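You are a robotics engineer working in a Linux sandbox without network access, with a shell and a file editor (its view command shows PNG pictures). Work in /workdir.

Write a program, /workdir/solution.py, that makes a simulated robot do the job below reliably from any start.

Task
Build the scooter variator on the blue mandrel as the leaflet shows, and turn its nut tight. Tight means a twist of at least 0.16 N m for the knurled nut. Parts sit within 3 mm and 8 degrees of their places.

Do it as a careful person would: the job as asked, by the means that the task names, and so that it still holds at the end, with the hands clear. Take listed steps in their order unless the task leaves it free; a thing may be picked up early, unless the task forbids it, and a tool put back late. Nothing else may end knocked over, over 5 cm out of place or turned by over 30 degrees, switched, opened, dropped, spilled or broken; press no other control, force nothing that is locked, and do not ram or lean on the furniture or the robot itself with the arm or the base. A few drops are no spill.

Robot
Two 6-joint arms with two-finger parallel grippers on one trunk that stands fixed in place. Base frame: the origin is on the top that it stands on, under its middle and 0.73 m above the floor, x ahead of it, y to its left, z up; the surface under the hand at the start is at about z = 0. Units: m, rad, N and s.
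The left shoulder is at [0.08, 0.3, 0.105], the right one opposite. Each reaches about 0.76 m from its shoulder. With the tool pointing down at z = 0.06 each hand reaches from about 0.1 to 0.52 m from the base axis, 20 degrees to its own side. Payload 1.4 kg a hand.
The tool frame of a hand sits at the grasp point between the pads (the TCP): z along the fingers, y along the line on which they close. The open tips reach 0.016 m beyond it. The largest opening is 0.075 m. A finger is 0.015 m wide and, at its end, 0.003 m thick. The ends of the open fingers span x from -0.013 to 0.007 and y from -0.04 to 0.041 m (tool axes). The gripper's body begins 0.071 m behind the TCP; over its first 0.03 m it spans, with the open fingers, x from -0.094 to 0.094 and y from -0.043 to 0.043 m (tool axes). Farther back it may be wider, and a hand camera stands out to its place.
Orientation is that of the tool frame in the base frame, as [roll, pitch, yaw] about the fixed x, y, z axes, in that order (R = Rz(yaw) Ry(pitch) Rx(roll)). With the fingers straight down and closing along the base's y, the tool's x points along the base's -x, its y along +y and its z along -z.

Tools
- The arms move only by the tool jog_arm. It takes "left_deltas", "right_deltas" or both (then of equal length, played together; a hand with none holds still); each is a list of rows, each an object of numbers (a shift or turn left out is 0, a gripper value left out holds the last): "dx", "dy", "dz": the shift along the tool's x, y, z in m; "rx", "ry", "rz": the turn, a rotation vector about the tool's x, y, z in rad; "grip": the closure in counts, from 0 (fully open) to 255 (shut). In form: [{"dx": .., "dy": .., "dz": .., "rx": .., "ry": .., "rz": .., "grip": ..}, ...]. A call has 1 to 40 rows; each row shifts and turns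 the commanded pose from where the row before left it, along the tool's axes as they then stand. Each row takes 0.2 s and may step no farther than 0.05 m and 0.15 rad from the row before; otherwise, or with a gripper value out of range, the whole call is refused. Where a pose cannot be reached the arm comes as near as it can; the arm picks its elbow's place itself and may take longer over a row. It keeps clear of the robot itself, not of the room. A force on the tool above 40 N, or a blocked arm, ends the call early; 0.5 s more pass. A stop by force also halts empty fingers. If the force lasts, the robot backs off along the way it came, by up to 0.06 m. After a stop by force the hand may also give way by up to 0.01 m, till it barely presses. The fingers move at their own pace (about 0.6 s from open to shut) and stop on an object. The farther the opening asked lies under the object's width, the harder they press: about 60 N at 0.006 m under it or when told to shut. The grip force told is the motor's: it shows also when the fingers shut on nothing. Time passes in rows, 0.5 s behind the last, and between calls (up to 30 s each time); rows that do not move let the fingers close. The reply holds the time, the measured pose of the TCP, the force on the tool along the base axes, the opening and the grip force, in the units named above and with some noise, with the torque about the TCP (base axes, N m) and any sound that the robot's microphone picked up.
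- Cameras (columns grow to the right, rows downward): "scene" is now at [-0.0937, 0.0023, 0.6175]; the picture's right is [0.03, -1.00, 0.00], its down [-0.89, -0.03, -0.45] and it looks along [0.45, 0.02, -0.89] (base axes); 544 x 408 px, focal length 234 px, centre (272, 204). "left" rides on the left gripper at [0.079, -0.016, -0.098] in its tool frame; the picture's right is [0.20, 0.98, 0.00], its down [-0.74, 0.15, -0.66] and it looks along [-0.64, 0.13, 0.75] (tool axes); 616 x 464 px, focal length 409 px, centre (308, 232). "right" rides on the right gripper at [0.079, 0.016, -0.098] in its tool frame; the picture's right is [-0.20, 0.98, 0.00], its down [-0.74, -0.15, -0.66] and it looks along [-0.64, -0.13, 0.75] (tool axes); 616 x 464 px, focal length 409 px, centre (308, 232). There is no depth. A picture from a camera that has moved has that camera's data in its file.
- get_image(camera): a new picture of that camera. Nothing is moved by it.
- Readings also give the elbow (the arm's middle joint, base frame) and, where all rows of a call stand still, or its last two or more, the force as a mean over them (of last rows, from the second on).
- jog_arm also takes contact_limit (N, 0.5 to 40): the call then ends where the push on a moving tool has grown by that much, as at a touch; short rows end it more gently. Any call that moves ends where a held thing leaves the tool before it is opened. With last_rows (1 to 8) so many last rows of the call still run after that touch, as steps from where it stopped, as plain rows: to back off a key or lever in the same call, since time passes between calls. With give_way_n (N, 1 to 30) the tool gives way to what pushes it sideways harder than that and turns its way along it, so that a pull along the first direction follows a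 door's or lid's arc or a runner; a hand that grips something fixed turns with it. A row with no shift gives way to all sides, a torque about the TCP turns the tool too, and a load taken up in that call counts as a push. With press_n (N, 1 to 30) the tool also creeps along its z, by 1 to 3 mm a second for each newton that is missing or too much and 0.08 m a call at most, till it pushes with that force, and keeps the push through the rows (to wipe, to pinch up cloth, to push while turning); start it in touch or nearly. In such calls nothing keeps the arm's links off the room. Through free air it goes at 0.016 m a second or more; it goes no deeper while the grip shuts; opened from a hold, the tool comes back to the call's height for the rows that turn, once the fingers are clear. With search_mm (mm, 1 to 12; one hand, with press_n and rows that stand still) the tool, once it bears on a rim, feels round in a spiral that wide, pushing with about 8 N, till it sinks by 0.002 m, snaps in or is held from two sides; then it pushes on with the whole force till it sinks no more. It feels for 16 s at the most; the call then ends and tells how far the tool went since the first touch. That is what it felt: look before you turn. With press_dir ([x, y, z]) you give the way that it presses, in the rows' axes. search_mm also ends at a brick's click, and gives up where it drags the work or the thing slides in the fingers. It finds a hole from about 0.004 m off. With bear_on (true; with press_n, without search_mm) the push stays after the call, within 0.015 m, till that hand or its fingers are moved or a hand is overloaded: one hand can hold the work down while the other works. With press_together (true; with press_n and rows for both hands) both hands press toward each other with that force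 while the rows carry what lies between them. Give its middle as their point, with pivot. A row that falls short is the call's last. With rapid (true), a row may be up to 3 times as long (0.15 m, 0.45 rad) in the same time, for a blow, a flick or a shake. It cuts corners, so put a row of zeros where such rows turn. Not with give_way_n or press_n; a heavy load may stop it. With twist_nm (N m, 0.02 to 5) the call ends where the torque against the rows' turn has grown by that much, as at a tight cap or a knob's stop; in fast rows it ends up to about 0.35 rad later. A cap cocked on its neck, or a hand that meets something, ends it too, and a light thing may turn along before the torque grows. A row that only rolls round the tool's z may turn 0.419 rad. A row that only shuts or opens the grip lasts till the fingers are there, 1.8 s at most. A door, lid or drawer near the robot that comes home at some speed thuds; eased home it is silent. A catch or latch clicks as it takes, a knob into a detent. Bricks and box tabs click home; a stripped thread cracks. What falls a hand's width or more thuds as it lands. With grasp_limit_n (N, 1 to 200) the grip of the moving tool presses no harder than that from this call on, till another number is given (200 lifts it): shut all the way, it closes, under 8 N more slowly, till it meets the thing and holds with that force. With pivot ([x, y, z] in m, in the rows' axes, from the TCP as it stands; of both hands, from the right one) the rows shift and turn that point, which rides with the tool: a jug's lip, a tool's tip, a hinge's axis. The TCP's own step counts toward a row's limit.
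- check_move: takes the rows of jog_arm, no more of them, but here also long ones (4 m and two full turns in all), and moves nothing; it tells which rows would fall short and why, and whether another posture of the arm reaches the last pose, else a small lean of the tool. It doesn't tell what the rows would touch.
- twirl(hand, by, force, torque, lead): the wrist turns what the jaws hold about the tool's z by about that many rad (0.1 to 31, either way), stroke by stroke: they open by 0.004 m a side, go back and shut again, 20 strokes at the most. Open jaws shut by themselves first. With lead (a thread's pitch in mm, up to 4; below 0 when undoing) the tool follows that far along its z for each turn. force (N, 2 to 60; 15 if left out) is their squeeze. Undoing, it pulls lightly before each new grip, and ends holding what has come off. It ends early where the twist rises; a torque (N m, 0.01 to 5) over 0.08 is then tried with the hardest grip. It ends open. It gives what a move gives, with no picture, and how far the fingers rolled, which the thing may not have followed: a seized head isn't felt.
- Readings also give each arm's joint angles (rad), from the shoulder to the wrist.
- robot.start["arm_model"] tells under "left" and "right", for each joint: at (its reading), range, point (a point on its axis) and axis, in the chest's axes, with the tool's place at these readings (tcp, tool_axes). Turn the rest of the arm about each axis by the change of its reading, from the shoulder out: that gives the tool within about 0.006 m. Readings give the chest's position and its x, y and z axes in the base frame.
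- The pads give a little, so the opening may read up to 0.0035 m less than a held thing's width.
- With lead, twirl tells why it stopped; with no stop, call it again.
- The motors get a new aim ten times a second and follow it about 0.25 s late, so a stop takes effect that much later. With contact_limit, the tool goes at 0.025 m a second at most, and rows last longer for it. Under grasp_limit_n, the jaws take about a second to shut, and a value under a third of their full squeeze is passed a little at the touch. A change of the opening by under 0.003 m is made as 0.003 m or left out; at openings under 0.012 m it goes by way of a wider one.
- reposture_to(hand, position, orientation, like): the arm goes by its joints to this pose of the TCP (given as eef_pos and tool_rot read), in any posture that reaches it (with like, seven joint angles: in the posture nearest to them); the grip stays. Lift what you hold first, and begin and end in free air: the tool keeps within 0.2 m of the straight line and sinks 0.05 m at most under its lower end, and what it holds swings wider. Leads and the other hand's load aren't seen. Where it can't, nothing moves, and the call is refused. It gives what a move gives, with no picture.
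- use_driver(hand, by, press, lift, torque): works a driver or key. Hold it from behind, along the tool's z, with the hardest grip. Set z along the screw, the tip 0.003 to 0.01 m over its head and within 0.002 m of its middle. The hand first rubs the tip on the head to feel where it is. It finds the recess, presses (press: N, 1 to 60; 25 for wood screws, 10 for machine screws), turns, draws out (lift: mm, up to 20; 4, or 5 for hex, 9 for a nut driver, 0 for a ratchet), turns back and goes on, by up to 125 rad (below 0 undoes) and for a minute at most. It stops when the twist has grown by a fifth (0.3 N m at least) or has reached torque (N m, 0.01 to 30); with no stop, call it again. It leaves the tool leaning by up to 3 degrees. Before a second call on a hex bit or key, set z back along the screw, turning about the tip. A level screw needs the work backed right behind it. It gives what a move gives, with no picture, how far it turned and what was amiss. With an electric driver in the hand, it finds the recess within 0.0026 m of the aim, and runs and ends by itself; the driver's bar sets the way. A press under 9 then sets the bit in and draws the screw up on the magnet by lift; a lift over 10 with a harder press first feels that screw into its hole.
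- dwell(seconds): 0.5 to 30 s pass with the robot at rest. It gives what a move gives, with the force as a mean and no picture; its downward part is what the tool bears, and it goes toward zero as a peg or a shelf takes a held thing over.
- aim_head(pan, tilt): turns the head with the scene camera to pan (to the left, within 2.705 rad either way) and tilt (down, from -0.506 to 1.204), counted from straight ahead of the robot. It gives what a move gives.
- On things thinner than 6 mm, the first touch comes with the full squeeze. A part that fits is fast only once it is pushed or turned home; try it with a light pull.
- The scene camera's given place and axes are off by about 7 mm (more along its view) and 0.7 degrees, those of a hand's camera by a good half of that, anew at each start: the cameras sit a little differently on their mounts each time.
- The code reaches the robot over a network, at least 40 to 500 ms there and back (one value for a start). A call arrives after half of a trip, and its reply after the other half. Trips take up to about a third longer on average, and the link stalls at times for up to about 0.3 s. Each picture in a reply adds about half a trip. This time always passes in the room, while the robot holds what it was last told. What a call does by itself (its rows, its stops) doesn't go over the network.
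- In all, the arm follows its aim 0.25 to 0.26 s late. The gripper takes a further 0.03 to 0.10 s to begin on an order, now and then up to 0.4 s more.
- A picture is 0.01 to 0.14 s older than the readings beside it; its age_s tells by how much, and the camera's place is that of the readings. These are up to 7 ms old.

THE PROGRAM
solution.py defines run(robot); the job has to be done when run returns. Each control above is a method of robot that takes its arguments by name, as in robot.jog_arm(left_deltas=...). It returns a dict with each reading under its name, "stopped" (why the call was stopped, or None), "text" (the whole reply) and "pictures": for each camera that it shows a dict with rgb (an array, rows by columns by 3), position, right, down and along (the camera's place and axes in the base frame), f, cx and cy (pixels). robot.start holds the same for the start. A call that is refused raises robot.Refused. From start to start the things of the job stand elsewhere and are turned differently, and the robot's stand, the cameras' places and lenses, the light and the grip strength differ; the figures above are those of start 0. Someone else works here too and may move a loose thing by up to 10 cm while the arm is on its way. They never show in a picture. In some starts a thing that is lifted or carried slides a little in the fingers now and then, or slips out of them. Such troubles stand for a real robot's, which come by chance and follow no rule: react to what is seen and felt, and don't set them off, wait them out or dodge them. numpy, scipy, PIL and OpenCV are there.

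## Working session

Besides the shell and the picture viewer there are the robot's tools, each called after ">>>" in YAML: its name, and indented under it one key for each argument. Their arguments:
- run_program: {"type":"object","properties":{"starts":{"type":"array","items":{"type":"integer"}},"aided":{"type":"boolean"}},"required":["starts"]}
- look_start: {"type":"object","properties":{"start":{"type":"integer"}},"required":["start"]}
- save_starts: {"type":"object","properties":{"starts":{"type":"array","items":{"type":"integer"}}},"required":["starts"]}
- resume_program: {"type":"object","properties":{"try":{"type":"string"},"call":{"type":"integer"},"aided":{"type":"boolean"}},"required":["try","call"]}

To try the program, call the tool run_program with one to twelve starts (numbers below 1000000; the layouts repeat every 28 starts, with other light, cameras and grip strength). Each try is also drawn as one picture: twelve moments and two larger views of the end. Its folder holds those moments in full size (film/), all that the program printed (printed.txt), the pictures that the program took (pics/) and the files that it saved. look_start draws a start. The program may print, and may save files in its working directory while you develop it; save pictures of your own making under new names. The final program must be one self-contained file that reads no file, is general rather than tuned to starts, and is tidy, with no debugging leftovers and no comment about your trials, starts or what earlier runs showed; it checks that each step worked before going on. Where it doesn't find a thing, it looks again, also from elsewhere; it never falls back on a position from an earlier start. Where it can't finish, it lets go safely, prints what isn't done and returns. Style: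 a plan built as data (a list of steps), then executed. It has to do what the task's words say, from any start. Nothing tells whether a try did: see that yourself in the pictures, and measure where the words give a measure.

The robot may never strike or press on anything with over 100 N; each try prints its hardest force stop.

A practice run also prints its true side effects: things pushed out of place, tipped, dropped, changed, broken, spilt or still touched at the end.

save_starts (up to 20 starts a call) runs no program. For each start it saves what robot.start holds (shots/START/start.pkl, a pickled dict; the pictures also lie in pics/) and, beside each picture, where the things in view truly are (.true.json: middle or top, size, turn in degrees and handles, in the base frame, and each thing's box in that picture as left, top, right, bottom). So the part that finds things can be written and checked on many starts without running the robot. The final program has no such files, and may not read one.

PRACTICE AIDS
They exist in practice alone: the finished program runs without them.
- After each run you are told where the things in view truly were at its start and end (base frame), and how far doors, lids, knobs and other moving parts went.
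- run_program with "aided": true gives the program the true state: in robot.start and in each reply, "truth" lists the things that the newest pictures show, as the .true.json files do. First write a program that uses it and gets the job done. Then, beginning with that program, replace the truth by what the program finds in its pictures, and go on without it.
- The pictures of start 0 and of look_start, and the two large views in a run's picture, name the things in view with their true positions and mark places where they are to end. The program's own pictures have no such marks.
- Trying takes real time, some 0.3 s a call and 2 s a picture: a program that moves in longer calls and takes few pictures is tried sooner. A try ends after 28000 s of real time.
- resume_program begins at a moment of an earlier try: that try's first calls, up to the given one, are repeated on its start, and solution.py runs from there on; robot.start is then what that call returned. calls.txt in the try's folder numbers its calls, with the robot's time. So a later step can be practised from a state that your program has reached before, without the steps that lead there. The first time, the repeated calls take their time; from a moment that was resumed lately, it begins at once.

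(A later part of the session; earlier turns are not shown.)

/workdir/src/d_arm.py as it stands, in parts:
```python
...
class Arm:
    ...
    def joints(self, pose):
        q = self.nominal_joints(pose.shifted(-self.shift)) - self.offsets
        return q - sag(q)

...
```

```bash
cd /workdir; ls runs/013_start13 | head -30; ls runs/013_start13/film | head -20; ls runs | head -30; for k in 2 11 5; do echo == $k; cut -c1-200 runs/013_start$k/notes.txt; done
```

```text
calls.txt
film
film.png
job1_call10.pkl
job2_call47.pkl
joints.pkl
notes.txt
ov
pics
printed.txt
solution.py
texts.txt
00_0s.png
01_28s.png
02_53s.png
03_85s.png
04_118s.png
05_152s.png
06_184s.png
07_247s.png
08_313s.png
09_400s.png
10_500s.png
11_594s.png
003_start0
004_start0
005_start0
006_start0
007_start0
007_start1
007_start2
007_start3
008_start0
008_start11
008_start13
008_start15
008_start17
008_start2
008_start22
008_start23
008_start27
008_start5
008_start8
008_start9
009_start15
010_start11
010_start2
011_start0
011_start11
011_start13
011_start17
011_start2
011_start23
011_start5
== 2
[0 0] ===== 0 find the parts
[2 3] fingers left 0.85 [-2.5  3.1  6.1]
[7 10] fingers right 0.81 [ 6.1  7.7 -1.3]
[10 15] ===== 1 put on the fixed pulley
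[13 18] part fixed pulley 0.77 304 [ 0.7 -1.6 -1.1  0.3  0.1  2.2]
[13 18]    truth [1.7 0.5 0.5] tilt 0 0.3 yaw -90.0 6.2
[13 18] plan fixed pulley 0 0.73 0.0 [-1.   0.5  1.9  0.7  0.8  1.6] [-1.  -0.   2.6  0.7  0.8  1.5]
[18 27] stack  0.69 571 [ 0.  -0.7  2.   0.4  0.6  0. ]
[23 33] part fixed pulley 0.65 129 [ 0.3  0.4  1.6 -0.2  0.1  0. ]
[23 33]    truth [2.  0.8 2. ] tilt 0 0.2 yaw -90.0 6.2
[26 36] part fixed pulley 0.64 130 [ 0.1 -0.2  0.   0.   0.1  0. ]
[26 36]    truth [2.1 0.6 2. ] tilt 0 0.3 yaw -90.0 6.2
[33 46] part fixed pulley 0.63 130 [ 0.  -0.2 -0.3 -0.  -0.   0. ]
[33 46]    truth [2.1 0.5 1.8] tilt 0 0.3 yaw -90.0 6.2
[34 47] at grip [-0.3  1.1  3.   9.1 -4.1  2.5]
[37 52] at grip [-1.1  0.4 -1.6  3.4  1.6  1.8]
[38 53] gap 43.7 44.5
[40 56] hold fixed pulley 0.76 159 [-0.3  0.2  0.2  0.1 -1.8  0.1]
[40 56]    truth [3.2 0.5 4. ] tilt 2 2.7 yaw -90.0 6.1
[50 80] hold fixed pulley 0.76 159 [-0.1  0.   0.2  0.1  0.1  0.1]
[50 80]    truth [2.2 2.1 3.2] tilt 1 0.3 yaw 0.0 96.1
[50 80] aim [-1.6 -4.3  1.3] 0.4
[56 88] hold fixed pulley 0.75 159 [-0.1  0.   0.1  0.  -0.1  0. ]
[56 88]    truth [2.5 1.2 3.5] tilt 1 0.7 yaw 0.0 96.2
[56 88] aim [-1.  -3.9 -1. ] 0.3
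[59 91] hold fixed pulley 0.75 160 [-0.  -0.   0.  -0.  -0.1 -0. ]
[59 91]    truth [3.  0.9 4. ] tilt 0 0.5 yaw 1.0 96.3
[59 91] aim [-1.6 -4.  -1.6] 0.4
[61 93] hold fixed pulley 0.75 160 [-0.  -0.   0.  -0.  -0.1 -0. ]
[61 93]    truth [2.1 1.9 4. ] tilt 0 0.6 yaw 1.0 96.3
[61 93] aim [-1.7 -4.  -1.5] 0.3
[63 94] hold fixed pulley 0.75 160 [-0. -0.  0.  0. -0.  0.]
[63 94]    truth [2.3 1.1 3.6] tilt 0 1.0 yaw 0.0 96.2
[63 94] aim [-0.8 -3.7 -2.1] 0.4
[64 96] lower 81 [-1.6  0.4  4.9  3.  -1.4  4.5] [-1.1, 0.1, 5.5]
[65 96] hold fixed pulley 0.74 160 [ 0. -0. -0.  0.  0.  0.]
[65 96]    truth [1.8 1.4 2.3] tilt 0 0.9 yaw 0.0 96.4
[66 99] lower 81 [ -1.8   2.    4.9   1.6 -11.3  -0.2] [-0.7, -9.8, 3.5]
[67 99] hold fixed pulley 0.75 159 [ 0.1 -0.  -0.1 -0.   0.2 -0. ]
[67 99]    truth [1.9 2.9 2.3] tilt 1 0.8 yaw 0.0 96.1
[68 103] lower 81 [-2.6  3.   5.  19.2  0.9 -2.6] [1.6, -9.3, 1.6]
[69 103] hold fixed pulley 0.75 159 [ 0. -0. -0. -0.  0. -0.]
[69 103]    truth [2.3 2.9 3.4] tilt 1 1.8 yaw 0.0 95.9
[70 106] lower 81 [-1.3  4.8  5.3 28.7 -1.1  0.1] [2.0, -7.3, -0.1]
[71 106] hold fixed pulley 0.76 159 [ 0.1  0.  -0.1  0.   0.   0. ]
[71 106]    truth [2.4 2.4 3.2] tilt 2 2.4 yaw 0.0 96.1
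[72 109] lower 81 [-2.3  4.7  5.5 28.4  3.5 -7.3] [1.6, -7.0, 0.0]
[73 109] cpu 4 real 135 MB 127
== 11
[0 0] ===== 0 find the parts
[2 4] fingers left 0.79 [-2.   5.7  1.9]
[7 11] fingers right 0.85 [ 1.1 -0.   2.5]
[10 16] ===== 1 put on the fixed pulley
[13 20] part fixed pulley 0.77 307 [-1.1  0.7 -2.8  0.4  0.8  0.8]
[13 20]    truth [-7.2 14.   0.7] tilt 0 0.9 yaw -61.0 11.4
[13 20] plan fixed pulley 2 0.76 0.0 [-1.2  0.9  1.1  1.1  0.9  1.4] [-1.3  0.1  2.4  0.7  0.8  1.4]
[18 28] stack  0.61 574 [-0.4 -0.2  2.2  0.2  0.9  0. ]
[26 39] part fixed pulley 0.61 120 [ 2.8 -3.4  1.5 -0.6 -0.4  0. ]
[26 39]    truth [-4.5 10.7  2.2] tilt 0 0.5 yaw -61.0 11.4
[29 43] part fixed pulley 0.64 122 [ 0.1  0.   0.8  0.2  0.1 -0. ]
[29 43]    truth [-4.3 10.7  3.1] tilt 0 0.5 yaw -61.0 11.4
[36 52] part fixed pulley 0.69 127 [ 0.3  0.5  0.5  0.1 -0.  -0. ]
[36 52]    truth [-4.  11.2  3.5] tilt 0 0.5 yaw -61.0 11.4
[37 54] at grip [ 0.3  0.3  4.   7.9  0.2 -4.1]
[40 59] at grip [-0.1  0.6  0.3  9.1 -0.7 -4.8]
[41 61] gap 43.5 44.5
[43 63] hold fixed pulley 0.79 159 [-1.1 -0.5 -0.6  0.3 -0.3  0.2]
[43 63]    truth [-3.1 10.2  5.6] tilt 1 1.8 yaw -59.0 11.6
[53 86] hold fixed pulley 0.78 159 [-0.1 -0.   0.2  0.1 -0.2  0.1]
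[53 86]    truth [-2.3 11.7  4.1] tilt 2 0.9 yaw 49.0 120.1
[53 86] aim [-3.7 -2.5  2.6] 1.4
[55 88] hold fixed pulley 0.78 159 [-0.  0.  0.  0. -0.  0.]
[55 88]    truth [-2.3 11.4  4.9] tilt 1 1.0 yaw 49.0 120.1
[55 88] aim [-1.5 -2.9 -0.2] 0.8
[60 94] hold fixed pulley 0.77 159 [-0.  -0.   0.1 -0.  -0.1 -0. ]
[60 94]    truth [-1.8 12.1  4.5] tilt 1 0.5 yaw 49.0 119.9
[60 94] aim [-2.1 -2.7 -1.8] 0.5
[62 96] hold fixed pulley 0.78 159 [ 0. -0. -0.  0.  0.  0.]
[62 96]    truth [-1.8 11.1  4.5] tilt 0 1.0 yaw 49.0 119.9
[62 96] aim [-1.1 -2.5  0.1] 0.2
[64 98] hold fixed pulley 0.78 159 [-0.   0.   0.   0.  -0.1  0. ]
[64 98]    truth [-2.  11.8  4.9] tilt 1 0.8 yaw 49.0 119.9
[64 98] aim [-0.9 -2.1 -1.2] 0.3
[65 100] lower 81 [-0.6  0.9  7.  20.6 -1.  -4. ] [-1.3, -0.7, 4.6]
[66 100] hold fixed pulley 0.77 159 [-0.  0.  0. -0. -0. -0.]
[66 100]    truth [-1.7 12.2  4.4] tilt 1 1.4 yaw 49.0 119.7
[67 103] lower 81 [ -1.6  -1.1  -0.1 -20.    6.9   1.6] [5.4, -5.1, -1.1]
[68 104] lower 71 [-0.3 -0.7 -0.6 -3.4  8.5 -2.5] [-0.1, -0.1, 2.9]
[69 106] lower 61 [-0.6  0.9  6.  17.1  1.5 -2.1] [-1.6, -1.7, 5.1]
[70 106] hold fixed pulley 0.8 144 [ 0.1 -0.  -0.1  0.2 -0.2  0.1]
[70 106]    truth [-2.4 12.3  4.4] tilt 0 1.5 yaw 49.0 119.9
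[71 109] lower 61 [ -1.1  -0.1   0.8 -16.7  -2.    5.2] [5.8, -4.0, -1.0]
[72 111] lower 51 [-0.4 -0.8  0.3 -5.   8.2  4.3] [-1.8, -0.3, 3.3]
[73 112] lower 41 [-0.7 -0.2 -1.1 -1.3 17.1 -5.9] [1.3, -1.2, 1.4]
[74 114] lower 31 [ 0.1 -0.2  0.3 -1.5  3.7  3. ] [-0.5, 1.4, 2.6]
[75 115] lower 21 [-0.1 -0.  -0.3  0.7  9.4 -6.6] [-0.1, -1.1, 1.3]
[76 117] lower 11 [-0.1 -0.1  1.1  0.5  5.1 -0.8] [0.6, -0.4, 2.3]
[77 118] lower 3 [ 0.4 -0.3  1.3  0.2  1.8 -0.3] [0.6, 1.3, 2.3]
[81 123] stack  0.55 160 [-1.1  0.4  1.4  0.3  1.1  0. ]
[81 123] seated fixed pulley 0.85 163 [ 0.2 -0.5  2.9  0.2 -0.3 -0. ]
[81 123]    truth [-4.5 12.2  4.2] tilt 0 1.0 yaw 52.0 120.0
[82 126] ===== 2 put on the shim
[82 126] plan shim 5 0.46 0.0 [-0.8 -0.3  2.4  0.8  1.5 -0.1] [-0.5  0.1  1.9  0.9  1.5 -0.1]
[92 144] part shim 0.57 339 [0.5 0.5 0.5 0.5 0.2 0. ]
[92 144]    truth [-4.1 11.2  3.4] tilt 0 0.5 yaw -81.0 -4.1
[99 154] part shim 0.57 338 [ 0.3  0.1 -0.1  0.1 -0.1 -0. ]
[99 154]    truth [-3.8 11.3  3.3] tilt 0 0.6 yaw -81.0 -4.1
[100 156] at grip [ 2.3 -2.7 -3.4 -1.9 -5.5 -2.6]
[103 161] at grip [  1.9  -0.9  -0.9 -40.  -40.3 -22.1]
[104 162] gap 22.3 24.0
[106 164] hold shim 0.66 232 [ 0.5  0.4 -2.1  2.7  1.3 -0.5]
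[106 164]    truth [-3.7 10.1  5.5] tilt 1 1.9 yaw -82.0 -2.8
[115 177] hold shim 0.63 233 [-0.3  0.1  0.5  0.4  0.3 -0.1]
[115 177]    truth [-3.3 11.4  2.7] tilt 1 1.3 yaw -49.0 30.4
[115 177] stack  0.6 241 [-1.  -0.5  3.   0.4  0.8 -0. ]
[115 177] aim [-5.9 -0.1  5.3] 0.6
[120 183] hold shim 0.63 233 [-0.1  0.   0.1 -0.  -0.1  0. ]
[120 183]    truth [-2.8 11.   1.9] tilt 0 1.1 yaw -49.0 30.1
[120 183] stack  0.63 233 [-0.3 -0.9  3.   0.4  0.8 -0. ]
[120 183] aim [-0.5  1.4  1. ] 0.3
[123 187] hold shim 0.65 233 [-0.1  0.   0.1  0.1 -0.1 -0. ]
[123 187]    truth [-2.4 11.1  1.9] tilt 0 1.0 yaw -49.0 29.9
[123 187] stack  0.67 234 [-0.2 -0.6  2.9  0.4  0.8 -0. ]
[123 187] aim [-0.4  2.3  1.1] 0.3
[125 188] hold shim 0.66 232 [-0.   0.   0.1 -0.1 -0.   0. ]
[125 188]    truth [-2.4 11.2  1.9] tilt 0 1.1 yaw -49.0 29.9
[125 188] stack  0.66 234 [-0.1 -0.3  3.   0.4  0.8  0. ]
[125 188] aim [-0.4  2.3  1.1] 0.3
[127 190] hold shim 0.66 232 [ 0.1  0.  -0.1 -0.   0.1  0. ]
[127 190]    truth [-2.5 11.6  2.6] tilt 1 0.9 yaw -49.0 29.9
[127 190] stack  0.65 235 [-0.2 -0.3  3.   0.4  0.8 -0. ]
[127 190] aim [-0.2  2.8  0.5] 0.2
[128 192] lower 69 [-2.  -0.5  6.7  1.  -9.   1.9] [5.9, 3.0, 6.6]
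[129 192] hold shim 0.63 230 [-0.   0.   0.1  0.1  0.1 -0. ]
[129 192]    truth [-2.9 12.   2. ] tilt 1 0.6 yaw -49.0 30.1
[130 196] lower 69 [  0.5   1.1   6.6   9.1 -22.7   2.2] [6.0, 4.0, 7.5]
[131 196] hold shim 0.61 227 [-0.  -0.  -0.   0.2 -0.2 -0. ]
[131 196]    truth [-3.3 12.5  2.1] tilt 2 1.2 yaw -49.0 30.1
[132 199] lower 69 [  0.6   1.9   6.9  11.6 -20.3   1.6] [6.4, 3.3, 8.0]
[133 199] hold shim 0.6 231 [-0.1  0.   0.  -0.3  0.   0.1]
[133 199]    truth [-3.4 12.8  2.1] tilt 2 1.3 yaw -49.0 30.0
[134 202] lower 69 [  1.    0.6   6.9   5.3 -17.9   3.2] [6.7, 4.1, 6.6]
[135 202] hold shim 0.61 224 [-0.  -0.   0.  -0.1  0.1  0. ]
[135 202]    truth [-2.9 12.2  1.9] tilt 1 0.9 yaw -49.0 30.2
[136 206] lower 69 [  1.8   0.5   6.6   7.5 -22.3   4.3] [6.9, 3.5, 7.5]
[137 206] cpu 7 real 248 MB 128
== 5
[0 0] ===== 0 find the parts
[2 3] fingers left 0.79 [-3.5 -4.3  0.1]
[7 10] fingers right 0.84 [0.3 1.  1.2]
[10 15] ===== 1 put on the fixed pulley
[13 19] part fixed pulley 0.72 311 [ 1.1 -2.4  0.  -0.1  0.4 -0.5]
[13 19]    truth [-0.4 -2.4 -2.3] tilt 0 0.4 yaw -96.0 -0.2
[13 19] plan fixed pulley 0 0.74 0.0 [-0.4  0.4  2.   0.7  0.8  1.6] [0.  0.2 2.3 0.6 0.8 1.6]
[18 27] stack  0.69 583 [-3.1 -2.8 -2.7  0.   0.5  0. ]
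[23 37] part fixed pulley 0.7 131 [-2.2  2.4 -1.6  0.2 -1.   0. ]
[23 37]    truth [-2.7  0.1 -3.9] tilt 0 0.6 yaw -96.0 -0.2
[24 39] at grip [ 1.2 -0.2  3.7  2.  -9.6 -0.5]
[25 40] at grip [ 1.3 -0.   1.3 -0.5 -3.6 -1.8]
[26 42] gap 43.3 44.5
[28 44] hold fixed pulley 0.39 180 [-0.6 -0.1  5.8 -1.1  1.3 -0.9]
[28 44]    truth [-3.3 -1.7 -8.6] tilt 3 2.5 yaw -93.0 0.0
[37 58] hold fixed pulley 0.7 178 [ 1.8 -1.8 -2.9  0.6 -3.4  0.6]
[37 58]    truth [-2.5 -0.3 -1.9] tilt 5 4.3 yaw -117.0 -23.9
[37 58] aim [-2.8 -6.4 -2.3] 4.4
[43 66] hold fixed pulley 0.7 178 [-0.2 -0.1  0.3  0.  -0.6  0. ]
[43 66]    truth [-2.  -1.4 -1.2] tilt 1 1.3 yaw -117.0 -23.8
[43 66] aim [ 1.6 -0.3  2.9] 1.0
[46 69] hold fixed pulley 0.71 177 [-0.2 -0.   0.2 -0.  -0.3 -0. ]
[46 69]    truth [-2.5 -0.8 -1.5] tilt 1 0.8 yaw -117.0 -23.9
[46 69] aim [2.2 0.2 1.3] 0.4
[48 73] cpu 3 real 92 MB 128
```

```bash
cd /workdir; cat > jl.py <<'E'
import pickle,sys,numpy as np
np.set_printoptions(precision=1,suppress=True,linewidth=230,formatter={'float':lambda x:f'{x:6.1f}'})
def load(p):
    out=[]
    with open(p,'rb') as f:
        while True:
            try: out.append(pickle.load(f))
            except EOFError: return out
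if __name__=='__main__':
    R=load(f'runs/{sys.argv[1]}/joints.pkl');a,b=int(sys.argv[2]),int(sys.argv[3])
    for r in R:
        if not a<=r[1]<=b: continue
        if r[0]=='look': print(r[1],'look  drift',(r[6]-r[3])*1e3); continue
        tag,n,arm,q,cmd,held,before,path,commands,ways,learn=r
        print(n,tag[:6],'need',(path[-1]-before[0])*1e3,'miss',(q-path[-1])*1e3,'cmd-q',(cmd-q)*1e3,'w',''.join('-0+'[int(w)+1] for w in ways),len(path))
E
python jl.py 013_start2 40 64; python jl.py 013_start13 21 41
```

```text
40 look  drift [  11.0   -1.8   -2.6   -9.6   -1.0   18.1]
43 travel need [1634.1 -605.3  386.1  379.1 1521.2 -3052.9] miss [  -4.7    1.1    0.7  -12.4  -40.9   -6.7] cmd-q [   7.5    2.8  -18.9   -9.7   57.1  -10.9] w ++--+- 50
44 settle need [   4.4   20.9   46.7  -57.3   41.0    6.3] miss [  -2.8   -4.1    0.7    2.9  -25.6   -4.6] cmd-q [   5.6    8.0   15.8  -24.9   41.8   11.5] w +++-++ 3
45 settle need [   2.8    4.1   -0.7   -2.9   25.6    4.6] miss [  -3.7    0.1    2.3  -13.9  -12.4   -9.1] cmd-q [   8.4    6.7   13.7  -10.2   39.2   19.2] w +++-++ 3
46 settle need [   0.0   -0.1   -2.3   13.9   12.4    0.0] miss [   1.9    0.6    7.3  -13.2   -6.0    2.9] cmd-q [   6.6    6.1    7.9   -6.0   37.0   16.3] w 0++-+0 3
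47 settle need [   0.0   -0.6   -7.3   13.2    0.0    0.0] miss [   0.5    4.0    0.6   -5.8   -0.4    1.6] cmd-q [   6.1    2.5   12.1   -8.7   37.4   14.7] w 0++-00 3
48 settle need [   0.0   -4.0   -0.6    5.8    0.0    0.0] miss [   0.1   -2.6    0.2   -7.2    0.7   -0.4] cmd-q [   5.9    7.7   12.3   -5.4   36.7   15.1] w 0++-00 3
49 settle need [   0.0    2.6   -0.2    7.2    0.0    0.0] miss [   0.4    1.0   -1.6    1.3    0.1    2.2] cmd-q [   5.6    5.1   13.9  -11.4   36.6   12.9] w 0++-00 3
50 look  drift [ -17.5   -0.6   -6.0   -8.9    4.0  -22.0]
51 settle need [  20.5    2.5   -4.3   28.5   -0.8   27.5] miss [  -0.1   -1.6    3.0   -4.6  -28.3   -3.0] cmd-q [   6.1    7.3    9.9   -5.9   61.4   16.3] w +++-++ 3
52 settle need [   0.1    1.6   -3.0    4.6   28.3    3.0] miss [  -0.2    1.2    1.9   -0.8  -14.6   -0.8] cmd-q [   6.3    5.6    8.9   -6.5   58.2   16.1] w +++-++ 3
53 settle need [   0.2   -1.2   -1.9    0.8   14.6    0.8] miss [  -4.7   -4.3    0.3   -2.3  -11.4  -10.5] cmd-q [  10.9   10.7    9.8   -4.8   60.1   26.1] w +++-++ 3
54 settle need [   0.0    4.3   -0.3    2.3    0.0    0.0] miss [   0.6   -2.3    6.0   -7.6    6.4    8.4] cmd-q [  10.3   10.2    4.0    1.4   53.7   17.8] w 0++-00 3
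55 settle need [   0.0    2.3   -6.0    7.6    0.0    0.0] miss [  -0.1   -4.8    1.0   -1.9    0.2   -0.6] cmd-q [  10.4   13.5    7.0   -1.7   53.5   18.4] w 0++-00 3
56 look  drift [ -14.8    3.9   -7.1   -8.3    4.6  -18.7]
57 settle need [  19.9    1.3    7.2    9.4    2.0   23.0] miss [  -2.5   -0.4    1.2   -3.9   -6.9   -4.0] cmd-q [  10.3   10.8    6.4    1.0   59.7   23.3] w +++-++ 3
58 settle need [   0.0    0.4   -1.2    3.9    0.0    0.0] miss [   0.7    2.0   -2.1   -2.2    4.7    5.0] cmd-q [   9.6    8.6    8.9    2.0   55.0   18.3] w 0++-00 3
59 look  drift [ -16.7    1.7   -7.8   -6.7    4.8  -18.4]
60 settle need [  19.0   -2.9   10.0    9.3   -1.6   18.1] miss [  -1.2    4.7   -4.1    0.7   -1.7    3.1] cmd-q [  10.8    5.2   11.6   -0.1   59.3   19.0] w +++-++ 3
61 look  drift [ -17.6    0.4   -6.8   -8.2    4.3  -21.3]
62 settle need [  19.4   -3.9   11.1    7.7   -1.1   19.4] miss [   0.5    1.6   -1.8    5.9    0.3    2.8] cmd-q [  10.0    5.1   12.2   -5.8   58.5   17.2] w +++-++ 3
63 look  drift [ -16.6    2.6   -7.4   -7.9    4.8  -19.0]
64 go_str need [  16.4   11.6   46.2  -50.3   -4.7   16.6] miss [   3.8   -6.6  -12.4   28.5    2.1   12.3] cmd-q [   6.3   12.2   24.1  -32.5   -0.8    5.7] w +++--+ 3
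22 travel need [-622.5  265.1 -725.0  498.1  -76.7 -613.4] miss [   1.2    2.1    1.9   -0.3   -2.5    4.4] cmd-q [  -8.0   11.6  -21.9   21.1  -15.5  -18.0] w -+-+-- 12
23 settle need [  -1.2   -6.6   31.9  -28.9    2.5   -4.4] miss [   2.5    9.6   -6.4    1.4    1.5    3.6] cmd-q [   4.9  -31.9   20.7  -22.9   18.8   11.1] w +-+-++ 3
24 settle need [   0.0   -9.6    6.4   -1.4    0.0    0.0] miss [   0.2    1.5    4.8   -1.7    0.0    0.2] cmd-q [   4.7  -30.5   14.1  -20.9   18.8   10.9] w 0-+-00 3
25 settle need [  -2.7   -1.5   -4.8    1.7   -1.6   -3.8] miss [  -1.5   -0.2    5.0   -2.4   -4.3   -0.2] cmd-q [   7.2  -29.3   12.2  -19.5   23.6   12.3] w +-+-++ 3
26 look  drift [   1.9    7.4   -9.8    3.1    0.9    1.5]
27 settle need [  -3.4    0.0    0.0    0.0  -13.2   -2.2] miss [  -0.7   -7.7    7.9   -2.3   -0.1   -1.3] cmd-q [   6.9  -29.0   14.1  -20.4   20.9   13.5] w +000++ 3
28 settle need [   0.0   15.8  -19.7   11.9    0.0    0.0] miss [   1.0   -4.7   -4.2    3.2    4.0    0.8] cmd-q [   5.9  -24.8   19.7  -24.2   16.9   12.8] w 0-+-00 3
29 settle need [   0.0    4.7    4.2   -3.2    0.0    0.0] miss [   0.3   -1.2    0.8   -0.1    1.1   -0.2] cmd-q [   5.6  -26.6   16.1  -22.1   15.8   13.0] w 0-+-00 3
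30 settle need [  -0.6    0.0    0.0    0.0   -5.0    0.7] miss [   1.0   -0.5    3.7   -3.8    2.2   -1.2] cmd-q [   5.7  -26.1   12.4  -18.4   18.7   14.3] w +000++ 3
31 look  drift [   1.6    6.1   -8.7    2.6    0.7    1.1]
32 settle need [   0.0   -3.2    2.4    2.2    0.0    0.0] miss [  -2.3   -0.7  -10.1    8.4    0.9   -1.7] cmd-q [   6.4  -26.7   26.7  -30.5   17.2   14.9] w 0-+-00 3
33 settle need [   0.0    0.7   10.1   -8.4    0.0    0.0] miss [   0.9   -1.0    6.7   -4.7    0.1    0.6] cmd-q [   5.5  -25.9   17.0  -23.4   17.1   14.4] w 0-+-00 3
34 look  drift [   2.4    8.2  -11.2    3.1    1.0    1.7]
35 settle need [   0.0   -6.0    3.8    1.9    0.0    0.0] miss [  -2.5   -1.6   13.1   -9.6    0.1   -1.9] cmd-q [   5.6  -25.0    8.2  -16.8   16.0   14.6] w 0-+-00 3
36 settle need [   1.7    1.6  -13.1    9.6   -0.7    3.8] miss [  -0.6   -0.2   -3.8    2.0    1.3    0.6] cmd-q [   6.9  -25.2   15.9  -21.6   18.8   12.9] w +-+-++ 3
37 look  drift [   0.9    6.8   -9.1    1.1    0.1    1.2]
38 settle need [   0.0   -6.0   12.0   -2.6    0.0    0.0] miss [  -1.3   -1.8   -4.8    4.3    2.1   -1.6] cmd-q [   7.3  -23.5   18.3  -24.6   16.7   13.3] w 0-+-00 3
39 settle need [   0.0    1.8    4.8   -4.3    0.0    0.0] miss [   0.2    1.8   -1.3   -1.8   -1.6    0.1] cmd-q [   7.1  -25.8   18.1  -21.6   18.3   13.2] w 0-+-00 3
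40 look  drift [   1.9    6.7   -8.6    1.9    1.6    1.3]
41 go_str need [  -2.8  -15.3   58.7  -42.8   -6.1   -3.1] miss [  -3.8    3.3   -4.3    7.3   -2.3   -0.6] cmd-q [  -3.5  -28.0   21.6  -30.0  -16.1  -13.7] w --+--- 3
```

```bash
cd /workdir; cat src/e_view.py src/f_calib.py; ls runs/013_start2/pics | head; cat runs/013_start2/pics/*left.json | head -40
```

```text
# ---------------------------------------------------------------- pictures

FAINT_EDGE = 0.03 ** 2


def camera_pose(picture):
    axes = np.c_[picture['right'], picture['down'], picture['along']]
    return Pose(picture['position'], Rotation.from_matrix(axes).as_matrix())


def fade(x, none, full):
    return np.clip((x - none) / (full - none), 0, 1)


def tint(rgb):
    """Red over green, green over blue, and the brightness; all as logarithms."""
    return cv2.transform(cv2.log(np.float32(rgb) + 6), np.array([[1, -1, 0], [0, 1, -1], [1 / 3] * 3]))


COLOURS = dict(
    bench=lambda red, yellow, light: (fade(abs(red - 0.25 * yellow), 0.11, 0.06) * fade(abs(yellow - 0.08), 0.26, 0.17)
                                      * fade(abs(light + 0.15), 0.95, 0.75)),
    grey=lambda red, yellow, light: fade(red, -0.08, -0.16) * fade(abs(yellow + 0.19), 0.26, 0.16),
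    white=lambda red, yellow, light: fade(red, -0.05, -0.12) * fade(abs(yellow + 0.1), 0.25, 0.15) * fade(light, 0, 0.4),
    gold=lambda red, yellow, light: fade(yellow - 1.3 * red, 0.2, 0.33) * fade(red, 0.3, 0.2),
    wood=lambda red, yellow, light: fade(abs(red - 0.25 * yellow), 0.11, 0.06) * fade(light + 2 * yellow, 0.2, 0.45),
    orange=lambda red, yellow, light: fade(red, 0.18, 0.35),
    blue=lambda red, yellow, light: fade(yellow + red, -0.65, -0.9))


class View:
    """A picture with the true pose of its camera; a hand's picture also knows the arm's readings."""

    def __init__(self, picture, arm=None):
        self.rgb, self.f = np.asarray(picture['rgb'], np.uint8), picture['f']
        self.centre = np.array([picture['cx'], picture['cy']]) - 0.5
        self.size = np.array(self.rgb.shape[1::-1])
        self.camera, self.arm = camera_pose(picture), arm
        self.bench_tint = arm and arm.bench_tint
        if arm:
            self.q, self.gap = arm.nominal_joints(self.camera @ arm.given_mount.inv()), arm.gap
            self.place(arm.pose(self.q))

    def place(self, tool):
        self.tool, self.camera = tool, tool @ self.arm.mount

    def project(self, points):
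        local = (points - self.camera.p) @ self.camera.R
        return self.f * local[..., :2] / np.maximum(local[..., 2:], 0.01) + self.centre

    def rays(self, pixels):
        """Unit rays through these pixels, in the camera's axes."""
        return unit(np.c_[(pixels - self.centre) / self.f, np.ones(len(pixels))])

    def fingers(self):
        """The hulls of the fingers with their poses; one finger is the mirror image of the other."""
        return [(hull, self.tool @ Pose([0, side * self.gap / 2, 0], np.diag([1, side, 1])))
                for side in (1, -1) for hull in (FINGER_TIP, FINGER)] if self.arm else []

    def shows(self, points, margin=0.7 * MM):
        """Tells which points lie in the picture and are not behind the fingers."""
        pixels = self.project(points)
        seen = (pixels > 3).all(1) & (pixels < self.size * [1, 0.82 if self.arm else 1] - 4).all(1)
        for hull, pose in self.fingers():
            seen &= ~hull.hides(pose.inv()(points), pose.inv()(self.camera.p), margin)
        return seen

    def clear_pixels(self):
        """A mask of the pixels that show nothing of the hand."""
        mask = np.ones(self.rgb.shape[:2], np.uint8)
        for hull, pose in self.fingers():
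            cv2.fillConvexPoly(mask, cv2.convexHull(self.project(pose(hull.corners)).astype(np.int32)), 0)
            mask[int(0.84 * self.size[1]):] = 0
        return cv2.erode(mask, np.ones((21, 21)))

    def colours(self, *names):
        """How much each pixel has these colours, which are judged against the bench's."""
        channels = [channel - bench for channel, bench in zip(cv2.split(tint(cv2.blur(self.rgb, (3, 3)))), self.bench_tint)]
        return [COLOURS[name](*channels) for name in names]

    def tint_at(self, points):
        column, row = self.project(points[self.shows(points)]).round().astype(int).T
        return tint(self.rgb)[row, column]

    def from_above(self, image, grid, height):
        """The image as it falls on a level grid at this height."""
        to_camera = self.camera.R.T @ np.c_[[0, grid.cell, 0], [grid.cell, 0, 0], [*grid.corner, height] - self.camera.p]
        to_pixels = np.array([[self.f, 0, self.centre[0]], [0, self.f, self.centre[1]], [0, 0, 1]]) @ to_camera
        warped = cv2.warpPerspective(image, to_pixels, grid.shape[::-1], flags=cv2.INTER_LINEAR | cv2.WARP_INVERSE_MAP)
        rows, columns = np.ogrid[:grid.shape[0], :grid.shape[1]]
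        return warped * (to_camera[2, 0] * columns + to_camera[2, 2] > -to_camera[2, 1] * rows)


class Grid:
    """Level cells over a stretch of the bench."""

    def __init__(self, corner, size, cell):
        self.corner, self.cell, self.shape = np.array(corner), cell, tuple(int(s / cell) for s in size)
        self.xy = self.corner + cell * np.dstack(np.indices(self.shape))


class Edges:
    """The strength and the direction of the edges in a piece of a picture."""

    def __init__(self, view, points, margin):
        pixels = view.project(points)
        self.corner = np.clip(pixels.min(0) - margin, 0, view.size - 8).astype(int)
        far = np.clip(pixels.max(0) + margin, self.corner + 8, view.size).astype(int)
        piece = cv2.GaussianBlur(np.float32(view.rgb[self.corner[1]:far[1], self.corner[0]:far[0]]), (0, 0), 0.6)
        light = 8 * (cv2.GaussianBlur(piece.mean(-1), (0, 0), 3) + 40)
        x, y = cv2.Sobel(piece, -1, 1, 0), cv2.Sobel(piece, -1, 0, 1)
        tensor = np.dstack([(x * x - y * y).sum(-1), 2 * (x * y).sum(-1), (x * x + y * y).sum(-1)])
        self.tensor = tensor / light[..., None] ** 2

    def sample(self, image, pixels, normals):
        """The part of the image's edges that runs across the normals, and its last channel."""
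        x, y = normals.T[..., None]
        values = cv2.remap(image, np.float32(pixels - self.corner), None, cv2.INTER_LINEAR)
        return values[..., 0] * (x * x - y * y) + values[..., 1] * 2 * x * y, values[..., 2]

    def softened(self, blur):
        return cv2.GaussianBlur(self.tensor / (self.tensor[..., 2:] + 2 * FAINT_EDGE), (0, 0), blur)

    def nearest(self, pixels, normals, reach):
        """How far along its normal each pixel is from a fitting edge, and how good that edge is."""
        steps = np.arange(-reach - 0.5, reach + 0.6, 0.5)
        across, total = self.sample(self.tensor, pixels[:, None] + steps[:, None] * normals[:, None], normals)
        strength = np.sqrt(np.maximum(across + total, 0))
        before, here, after = (strength[:, :-2], strength[:, 1:-1], strength[:, 2:])
        quality = (here > before) * (here >= after) * np.maximum(across / (total + FAINT_EDGE), 0)[:, 1:-1] ** 2
        quality = quality * np.exp(-(1.2 * steps[1:-1] / reach) ** 2)
        rows, best = np.arange(len(pixels)), quality.argmax(1)
        around = np.clip(best[:, None] + np.arange(-1, 4), 0, len(steps) - 1)
        peak = strength[rows[:, None], around]
        peak = np.maximum(peak - 0.6 * peak[:, 2:3], 0) + 1e-9
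        return (peak * steps[around]).sum(1) / peak.sum(1), quality[rows, best]
# ---------------------------------------------------------------- calibration

class OpenFingers:
    """The edges of the wide open fingers as a hand's camera sees them, in the tool's frame."""

    CORNERS = np.array([(7.4, 18.04, -42), (7.28, 6.29, -13.58), (7.07, 1.66, 13.09), (7.07, -1.14, 13.09),
                        (-6.74, -1.14, 11.75), (-46.45, 0.97, -35)]) + [0, WIDEST / 2 / MM, 0]

    def __init__(self):
        lines = [(a * [1, side, 1], b * [1, side, 1], count) for side in (1, -1)
                 for a, b, count in zip(self.CORNERS, self.CORNERS[1:], (22, 22, 3, 8, 25))]
        self.points = np.concatenate([np.linspace(a, b, count + 4)[2:-2] for a, b, count in lines]) * MM
        self.tangents = np.concatenate([[unit(b - a)] * count for a, b, count in lines])
        self.hull, self.middle, self.radius, self.height = Hull(self.points / MM), TIPS, 0.06, 0.06

    def outline(self, _eye):
        return self.points, self.tangents


def find_fingers(arm, pictures):
    """Corrects the camera's mount so that the open fingers appear where the best of these pictures has them."""
    fingers, fits = OpenFingers(), []
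    for picture in pictures:
        view = View(picture)
        view.camera = arm.given_mount
        poses = [Pose(unit(TIPS - view.camera.p) * depth * MM) for depth in range(-12, 13, 2)]
        fits += [fit(fingers, pose, [view], freedom((3, 3, 3), (0.4, 0.4, 0.4)))
                 for _, pose in search(fingers, poses, [view], 12 * MM, axes=view.camera.R.T[:2])[:4]]
    best = max(fits, key=lambda found: found.score)
    note('fingers', arm.name, round(best.score, 2), (best.pose(TIPS) - TIPS) * 1e3)  #DEV
    if best.score > 0.5:
        arm.mount = arm.rough_mount = best.pose.inv() @ arm.given_mount


def features(view):
    grey = cv2.GaussianBlur(cv2.cvtColor(view.rgb, cv2.COLOR_RGB2GRAY), (0, 0), 0.9)
    keys, marks = cv2.SIFT_create(900, contrastThreshold=0.01).detectAndCompute(
        cv2.createCLAHE(3, (4, 4)).apply(grey), view.clear_pixels())
    if len(keys) < 2:
        return None
    rays = view.rays(np.array([key.pt for key in keys]) - 0.25)
    return rays, np.sqrt(marks / marks.sum(1, keepdims=True)), np.array([key.size for key in keys])


def matched_features(views):
    """Rows of: the two views' numbers, the ray in each of them, the feature's size, and its height if it is known."""
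    found = [(number, seen) for number, seen in enumerate(map(features, views)) if seen]
    rows = []
    for (i, (rays_i, marks_i, size_i)), (j, (rays_j, marks_j, size_j)) in itertools.combinations(found, 2):
        likeness = marks_i @ marks_j.T
        best = likeness.argmax(1)
        second, first = np.partition(likeness, -2, axis=1)[:, -2:].T
        a = np.flatnonzero((likeness.argmax(0)[best] == np.arange(len(best))) & (1 - first < 0.6 * (1 - second)))
        b = best[a]
        rows.append(np.c_[0 * a + i, 0 * a + j, rays_i[a], rays_j[b], np.maximum(size_i[a], size_j[b]), np.nan * a])
    return np.concatenate(rows)


def ray_miss(origin_a, ray_a, origin_b, ray_b, height):
    """The angles by which two rays miss each other and a known height, and whether they meet in front of the cameras."""
    normal, between = np.cross(ray_a, ray_b), origin_b - origin_a
    spread = norm(normal) + 1e-9
    far_a, far_b = ((np.cross(between, ray) * normal).sum(1) / spread ** 2 for ray in (ray_b, ray_a))
    sound = (np.minimum(far_a, far_b) > 0.08) & (np.maximum(far_a, far_b) < 1.3) & (spread > 0.08)
    above = (origin_a[:, 2] + far_a * ray_a[:, 2] + origin_b[:, 2] + far_b * ray_b[:, 2]) / 2 - height
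    misses = np.c_[(between * normal).sum(1) / spread, np.nan_to_num(above) * spread]
    return misses / (np.hypot(far_a, far_b)[:, None] + 1e-9), sound[:, None]


def calibrate(arms, views, matches):
    """Finds the joint offsets and camera mounts under which the rays to common features meet.

    The unknowns are, for each arm, six offsets, the mount's twist and a shift, and for each view the joints' backlash.
    """
    pair, size, height = matches[:, :2].astype(int), matches[:, 8:9], matches[:, 9]
    spread = np.r_[np.tile([4, 6, 6, 60, 40, 40, 0.3, 0.3, 0.3, 6, 6, 6, 2, 2, 2], len(arms)),
                   np.tile([3, 1.5, 1.5, 2.5, 3, 4], len(views))] * 1e-3
    values = np.zeros(len(spread))
    owns = [np.r_[15 * arms.index(view.arm) + np.arange(15), 15 * len(arms) + 6 * k + np.arange(6)]
            for k, view in enumerate(views)]

    def camera(view, own):
        arm = view.arm
        arm.offsets, arm.mount = own[:6], nudge_about(arm.rough_mount, own[6:12], TIPS)
        arm.shift = own[12:15] + arm.nominal(arm.first_joints).p - arm.nominal(arm.first_joints + own[:6]).p
        view.place(arm.pose(view.q + own[15:]))
        return view.camera

    for turn in range(22):
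        if turn % 7 == 0:
            by_unknown = np.zeros((6 * len(views), len(values)))
            for k, (view, own) in enumerate(zip(views, owns)):
                now = camera(view, values[own])
                by_unknown[6 * k:6 * k + 6, own] = np.transpose(
                    [camera(view, values[own] + 1e-5 * step) - now for step in np.eye(21)]) / 1e-5
        cameras = Pose.stack([camera(view, values[own]) for view, own in zip(views, owns)])
        lines = [part for end, rays in ((0, matches[:, 2:5]), (1, matches[:, 5:8]))
                 for part in (cameras.p[pair[:, end]], np.einsum('nij,nj->ni', cameras.R[pair[:, end]], rays))]
        miss, sound = ray_miss(*lines, height)
        by_camera = []
        for k, step in itertools.product(range(4), 1e-6 * np.eye(3)):
            moved = lines[k] + (np.cross(step, lines[k]) if k % 2 else step)
            by_camera.append((ray_miss(*lines[:k], moved, *lines[k + 1:], height)[0] - miss) / 1e-6)
        scale = max(0.0008, 0.05 * 0.7 ** turn) * np.maximum(1, size / 5)
        weight = sound / (1 + (miss / scale / 1.5) ** 2) / scale / 2
        columns = np.repeat(6 * pair[:, :, None] + np.arange(6), 2, axis=0).ravel()
        slopes = coo_matrix(((np.dstack(by_camera) * weight[..., None]).ravel(),
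                             (np.repeat(np.arange(miss.size), 12), columns)), (miss.size, 6 * len(views))).tocsr()
        values -= np.linalg.solve(by_unknown.T @ (slopes.T @ slopes).toarray() @ by_unknown + np.diag(spread ** -2),
                                  by_unknown.T @ (slopes.T @ (miss * weight).ravel()) + values / spread ** 2)
    for view, own in zip(views, owns):
        camera(view, values[own])
    return int((sound & (abs(miss) < 2 * scale)).all(1).sum())
000_left.json
000_left.png
000_right.json
000_right.png
000_scene.json
000_scene.png
002_left.json
002_left.png
008_right.json
008_right.png
{"position": [0.3223, 0.2776, 0.2166], "right": [-0.2127, 0.9769, -0.0187], "down": [0.7347, 0.1726, 0.6561], "along": [0.6442, 0.1259, -0.7545], "f": 409.3, "cx": 308.0, "cy": 232.0, "age_s": 0.035}{"position": [0.28, 0.2798, 0.2766], "right": [-0.1431, 0.9832, -0.1132], "down": [0.2251, 0.1437, 0.9636], "along": [0.9637, 0.1125, -0.2419], "f": 409.3, "cx": 308.0, "cy": 232.0, "age_s": 0.033}{"position": [0.2789, 0.4244, 0.1308], "right": [-0.5556, 0.8066, -0.2021], "down": [0.1238, 0.3206, 0.9391], "along": [0.8222, 0.4967, -0.278], "f": 409.3, "cx": 308.0, "cy": 232.0, "age_s": 0.027}{"position": [0.2875, 0.3992, 0.2656], "right": [-0.4654, -0.8734, 0.1433], "down": [-0.8849, 0.4627, -0.0544], "along": [-0.0188, -0.1522, -0.9882], "f": 409.3, "cx": 308.0, "cy": 232.0, "age_s": 0.014}{"position": [0.3596, 0.5586, 0.1612], "right": [-0.372, -0.9185, 0.134], "down": [-0.9282, 0.3686, -0.0506], "along": [-0.0028, -0.1432, -0.9897], "f": 409.3, "cx": 308.0, "cy": 232.0, "age_s": 0.014}{"position": [0.3621, 0.56, 0.1623], "right": [-0.374, -0.9166, 0.1418], "down": [-0.9273, 0.3719, -0.0418], "along": [-0.0144, -0.1471, -0.9891], "f": 409.3, "cx": 308.0, "cy": 232.0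, "age_s": 0.015}{"position": [0.3615, 0.5597, 0.1601], "right": [-0.3677, -0.9187, 0.1441], "down": [-0.9298, 0.3655, -0.0425], "along": [-0.0136, -0.1497, -0.9886], "f": 409.3, "cx": 308.0, "cy": 232.0, "age_s": 0.03}{"position": [0.3814, 0.5497, 0.1943], "right": [-0.3729, -0.914, 0.1598], "down": [-0.9276, 0.3715, -0.0401], "along": [-0.0227, -0.1631, -0.9863], "f": 409.3, "cx": 308.0, "cy": 232.0, "age_s": 0.021}{"position": [0.2899, 0.2974, 0.2533], "right": [0.9223, -0.372, 0.1054], "down": [-0.3707, -0.9282, -0.0323], "along": [0.1099, -0.0093, -0.9939], "f": 409.3, "cx": 308.0, "cy": 232.0, "age_s": 0.026}{"position": [0.2898, 0.297, 0.2557], "right": [0.9238, -0.3695, 0.1002], "down": [-0.368, -0.9292, -0.0332], "along": [0.1054, -0.0062, -0.9944], "f": 409.3, "cx": 308.0, "cy": 232.0, "age_s": 0.023}{"position": [0.29, 0.2962, 0.256], "right": [0.9242, -0.3678, 0.1025], "down": [-0.3659, -0.9299, -0.038], "along": [0.1093, -0.0025, -0.994], "f": 409.3, "cx": 308.0, "cy": 232.0, "age_s": 0.032}{"position": [0.2903, 0.2959, 0.256], "right": [0.9243, -0.3685, 0.0996], "down": [-0.3664, -0.9296, -0.0397], "along": [0.1072, 0.0002, -0.9943], "f": 409.3, "cx": 308.0, "cy": 232.0, "age_s": 0.022}{"position": [0.2896, 0.2954, 0.2563], "right": [0.9239, -0.3706, 0.0953], "down": [-0.3679, -0.9288, -0.0452], "along": [0.1052, 0.0068, -0.9945], "f": 409.3, "cx": 308.0, "cy": 232.0, "age_s": 0.037}{"position": [0.2879, 0.2955, 0.2488], "right": [0.9247, -0.3679, 0.0981], "down": [-0.3649, -0.9299, -0.0469], "along": [0.1085, 0.0075, -0.994], "f": 409.3, "cx": 308.0, "cy": 232.0, "age_s": 0.027}{"position": [0.2864, 0.2976, 0.2483], "right": [0.9211, -0.3735, 0.1097], "down": [-0.3703, -0.9277, -0.0485], "along": [0.1199, 0.0041, -0.9928], "f": 409.3, "cx": 308.0, "cy": 232.0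, "age_s": 0.042}{"position": [0.2871, 0.2966, 0.2489], "right": [0.9217, -0.377, 0.0914], "down": [-0.3727, -0.926, -0.0605], "along": [0.1075, 0.0216, -0.9939], "f": 409.3, "cx": 308.0, "cy": 232.0, "age_s": 0.021}{"position": [0.2882, 0.2969, 0.249], "right": [0.9224, -0.376, 0.089], "down": [-0.3708, -0.9261, -0.0697], "along": [0.1086, 0.0312, -0.9936], "f": 409.3, "cx": 308.0, "cy": 232.0, "age_s": 0.045}{"position": [0.2878, 0.2968, 0.2494], "right": [0.9203, -0.382, 0.0855], "down": [-0.3772, -0.9237, -0.0677], "along": [0.1049, 0.03, -0.994], "f": 409.3, "cx": 308.0, "cy": 232.0, "age_s": 0.037}
```

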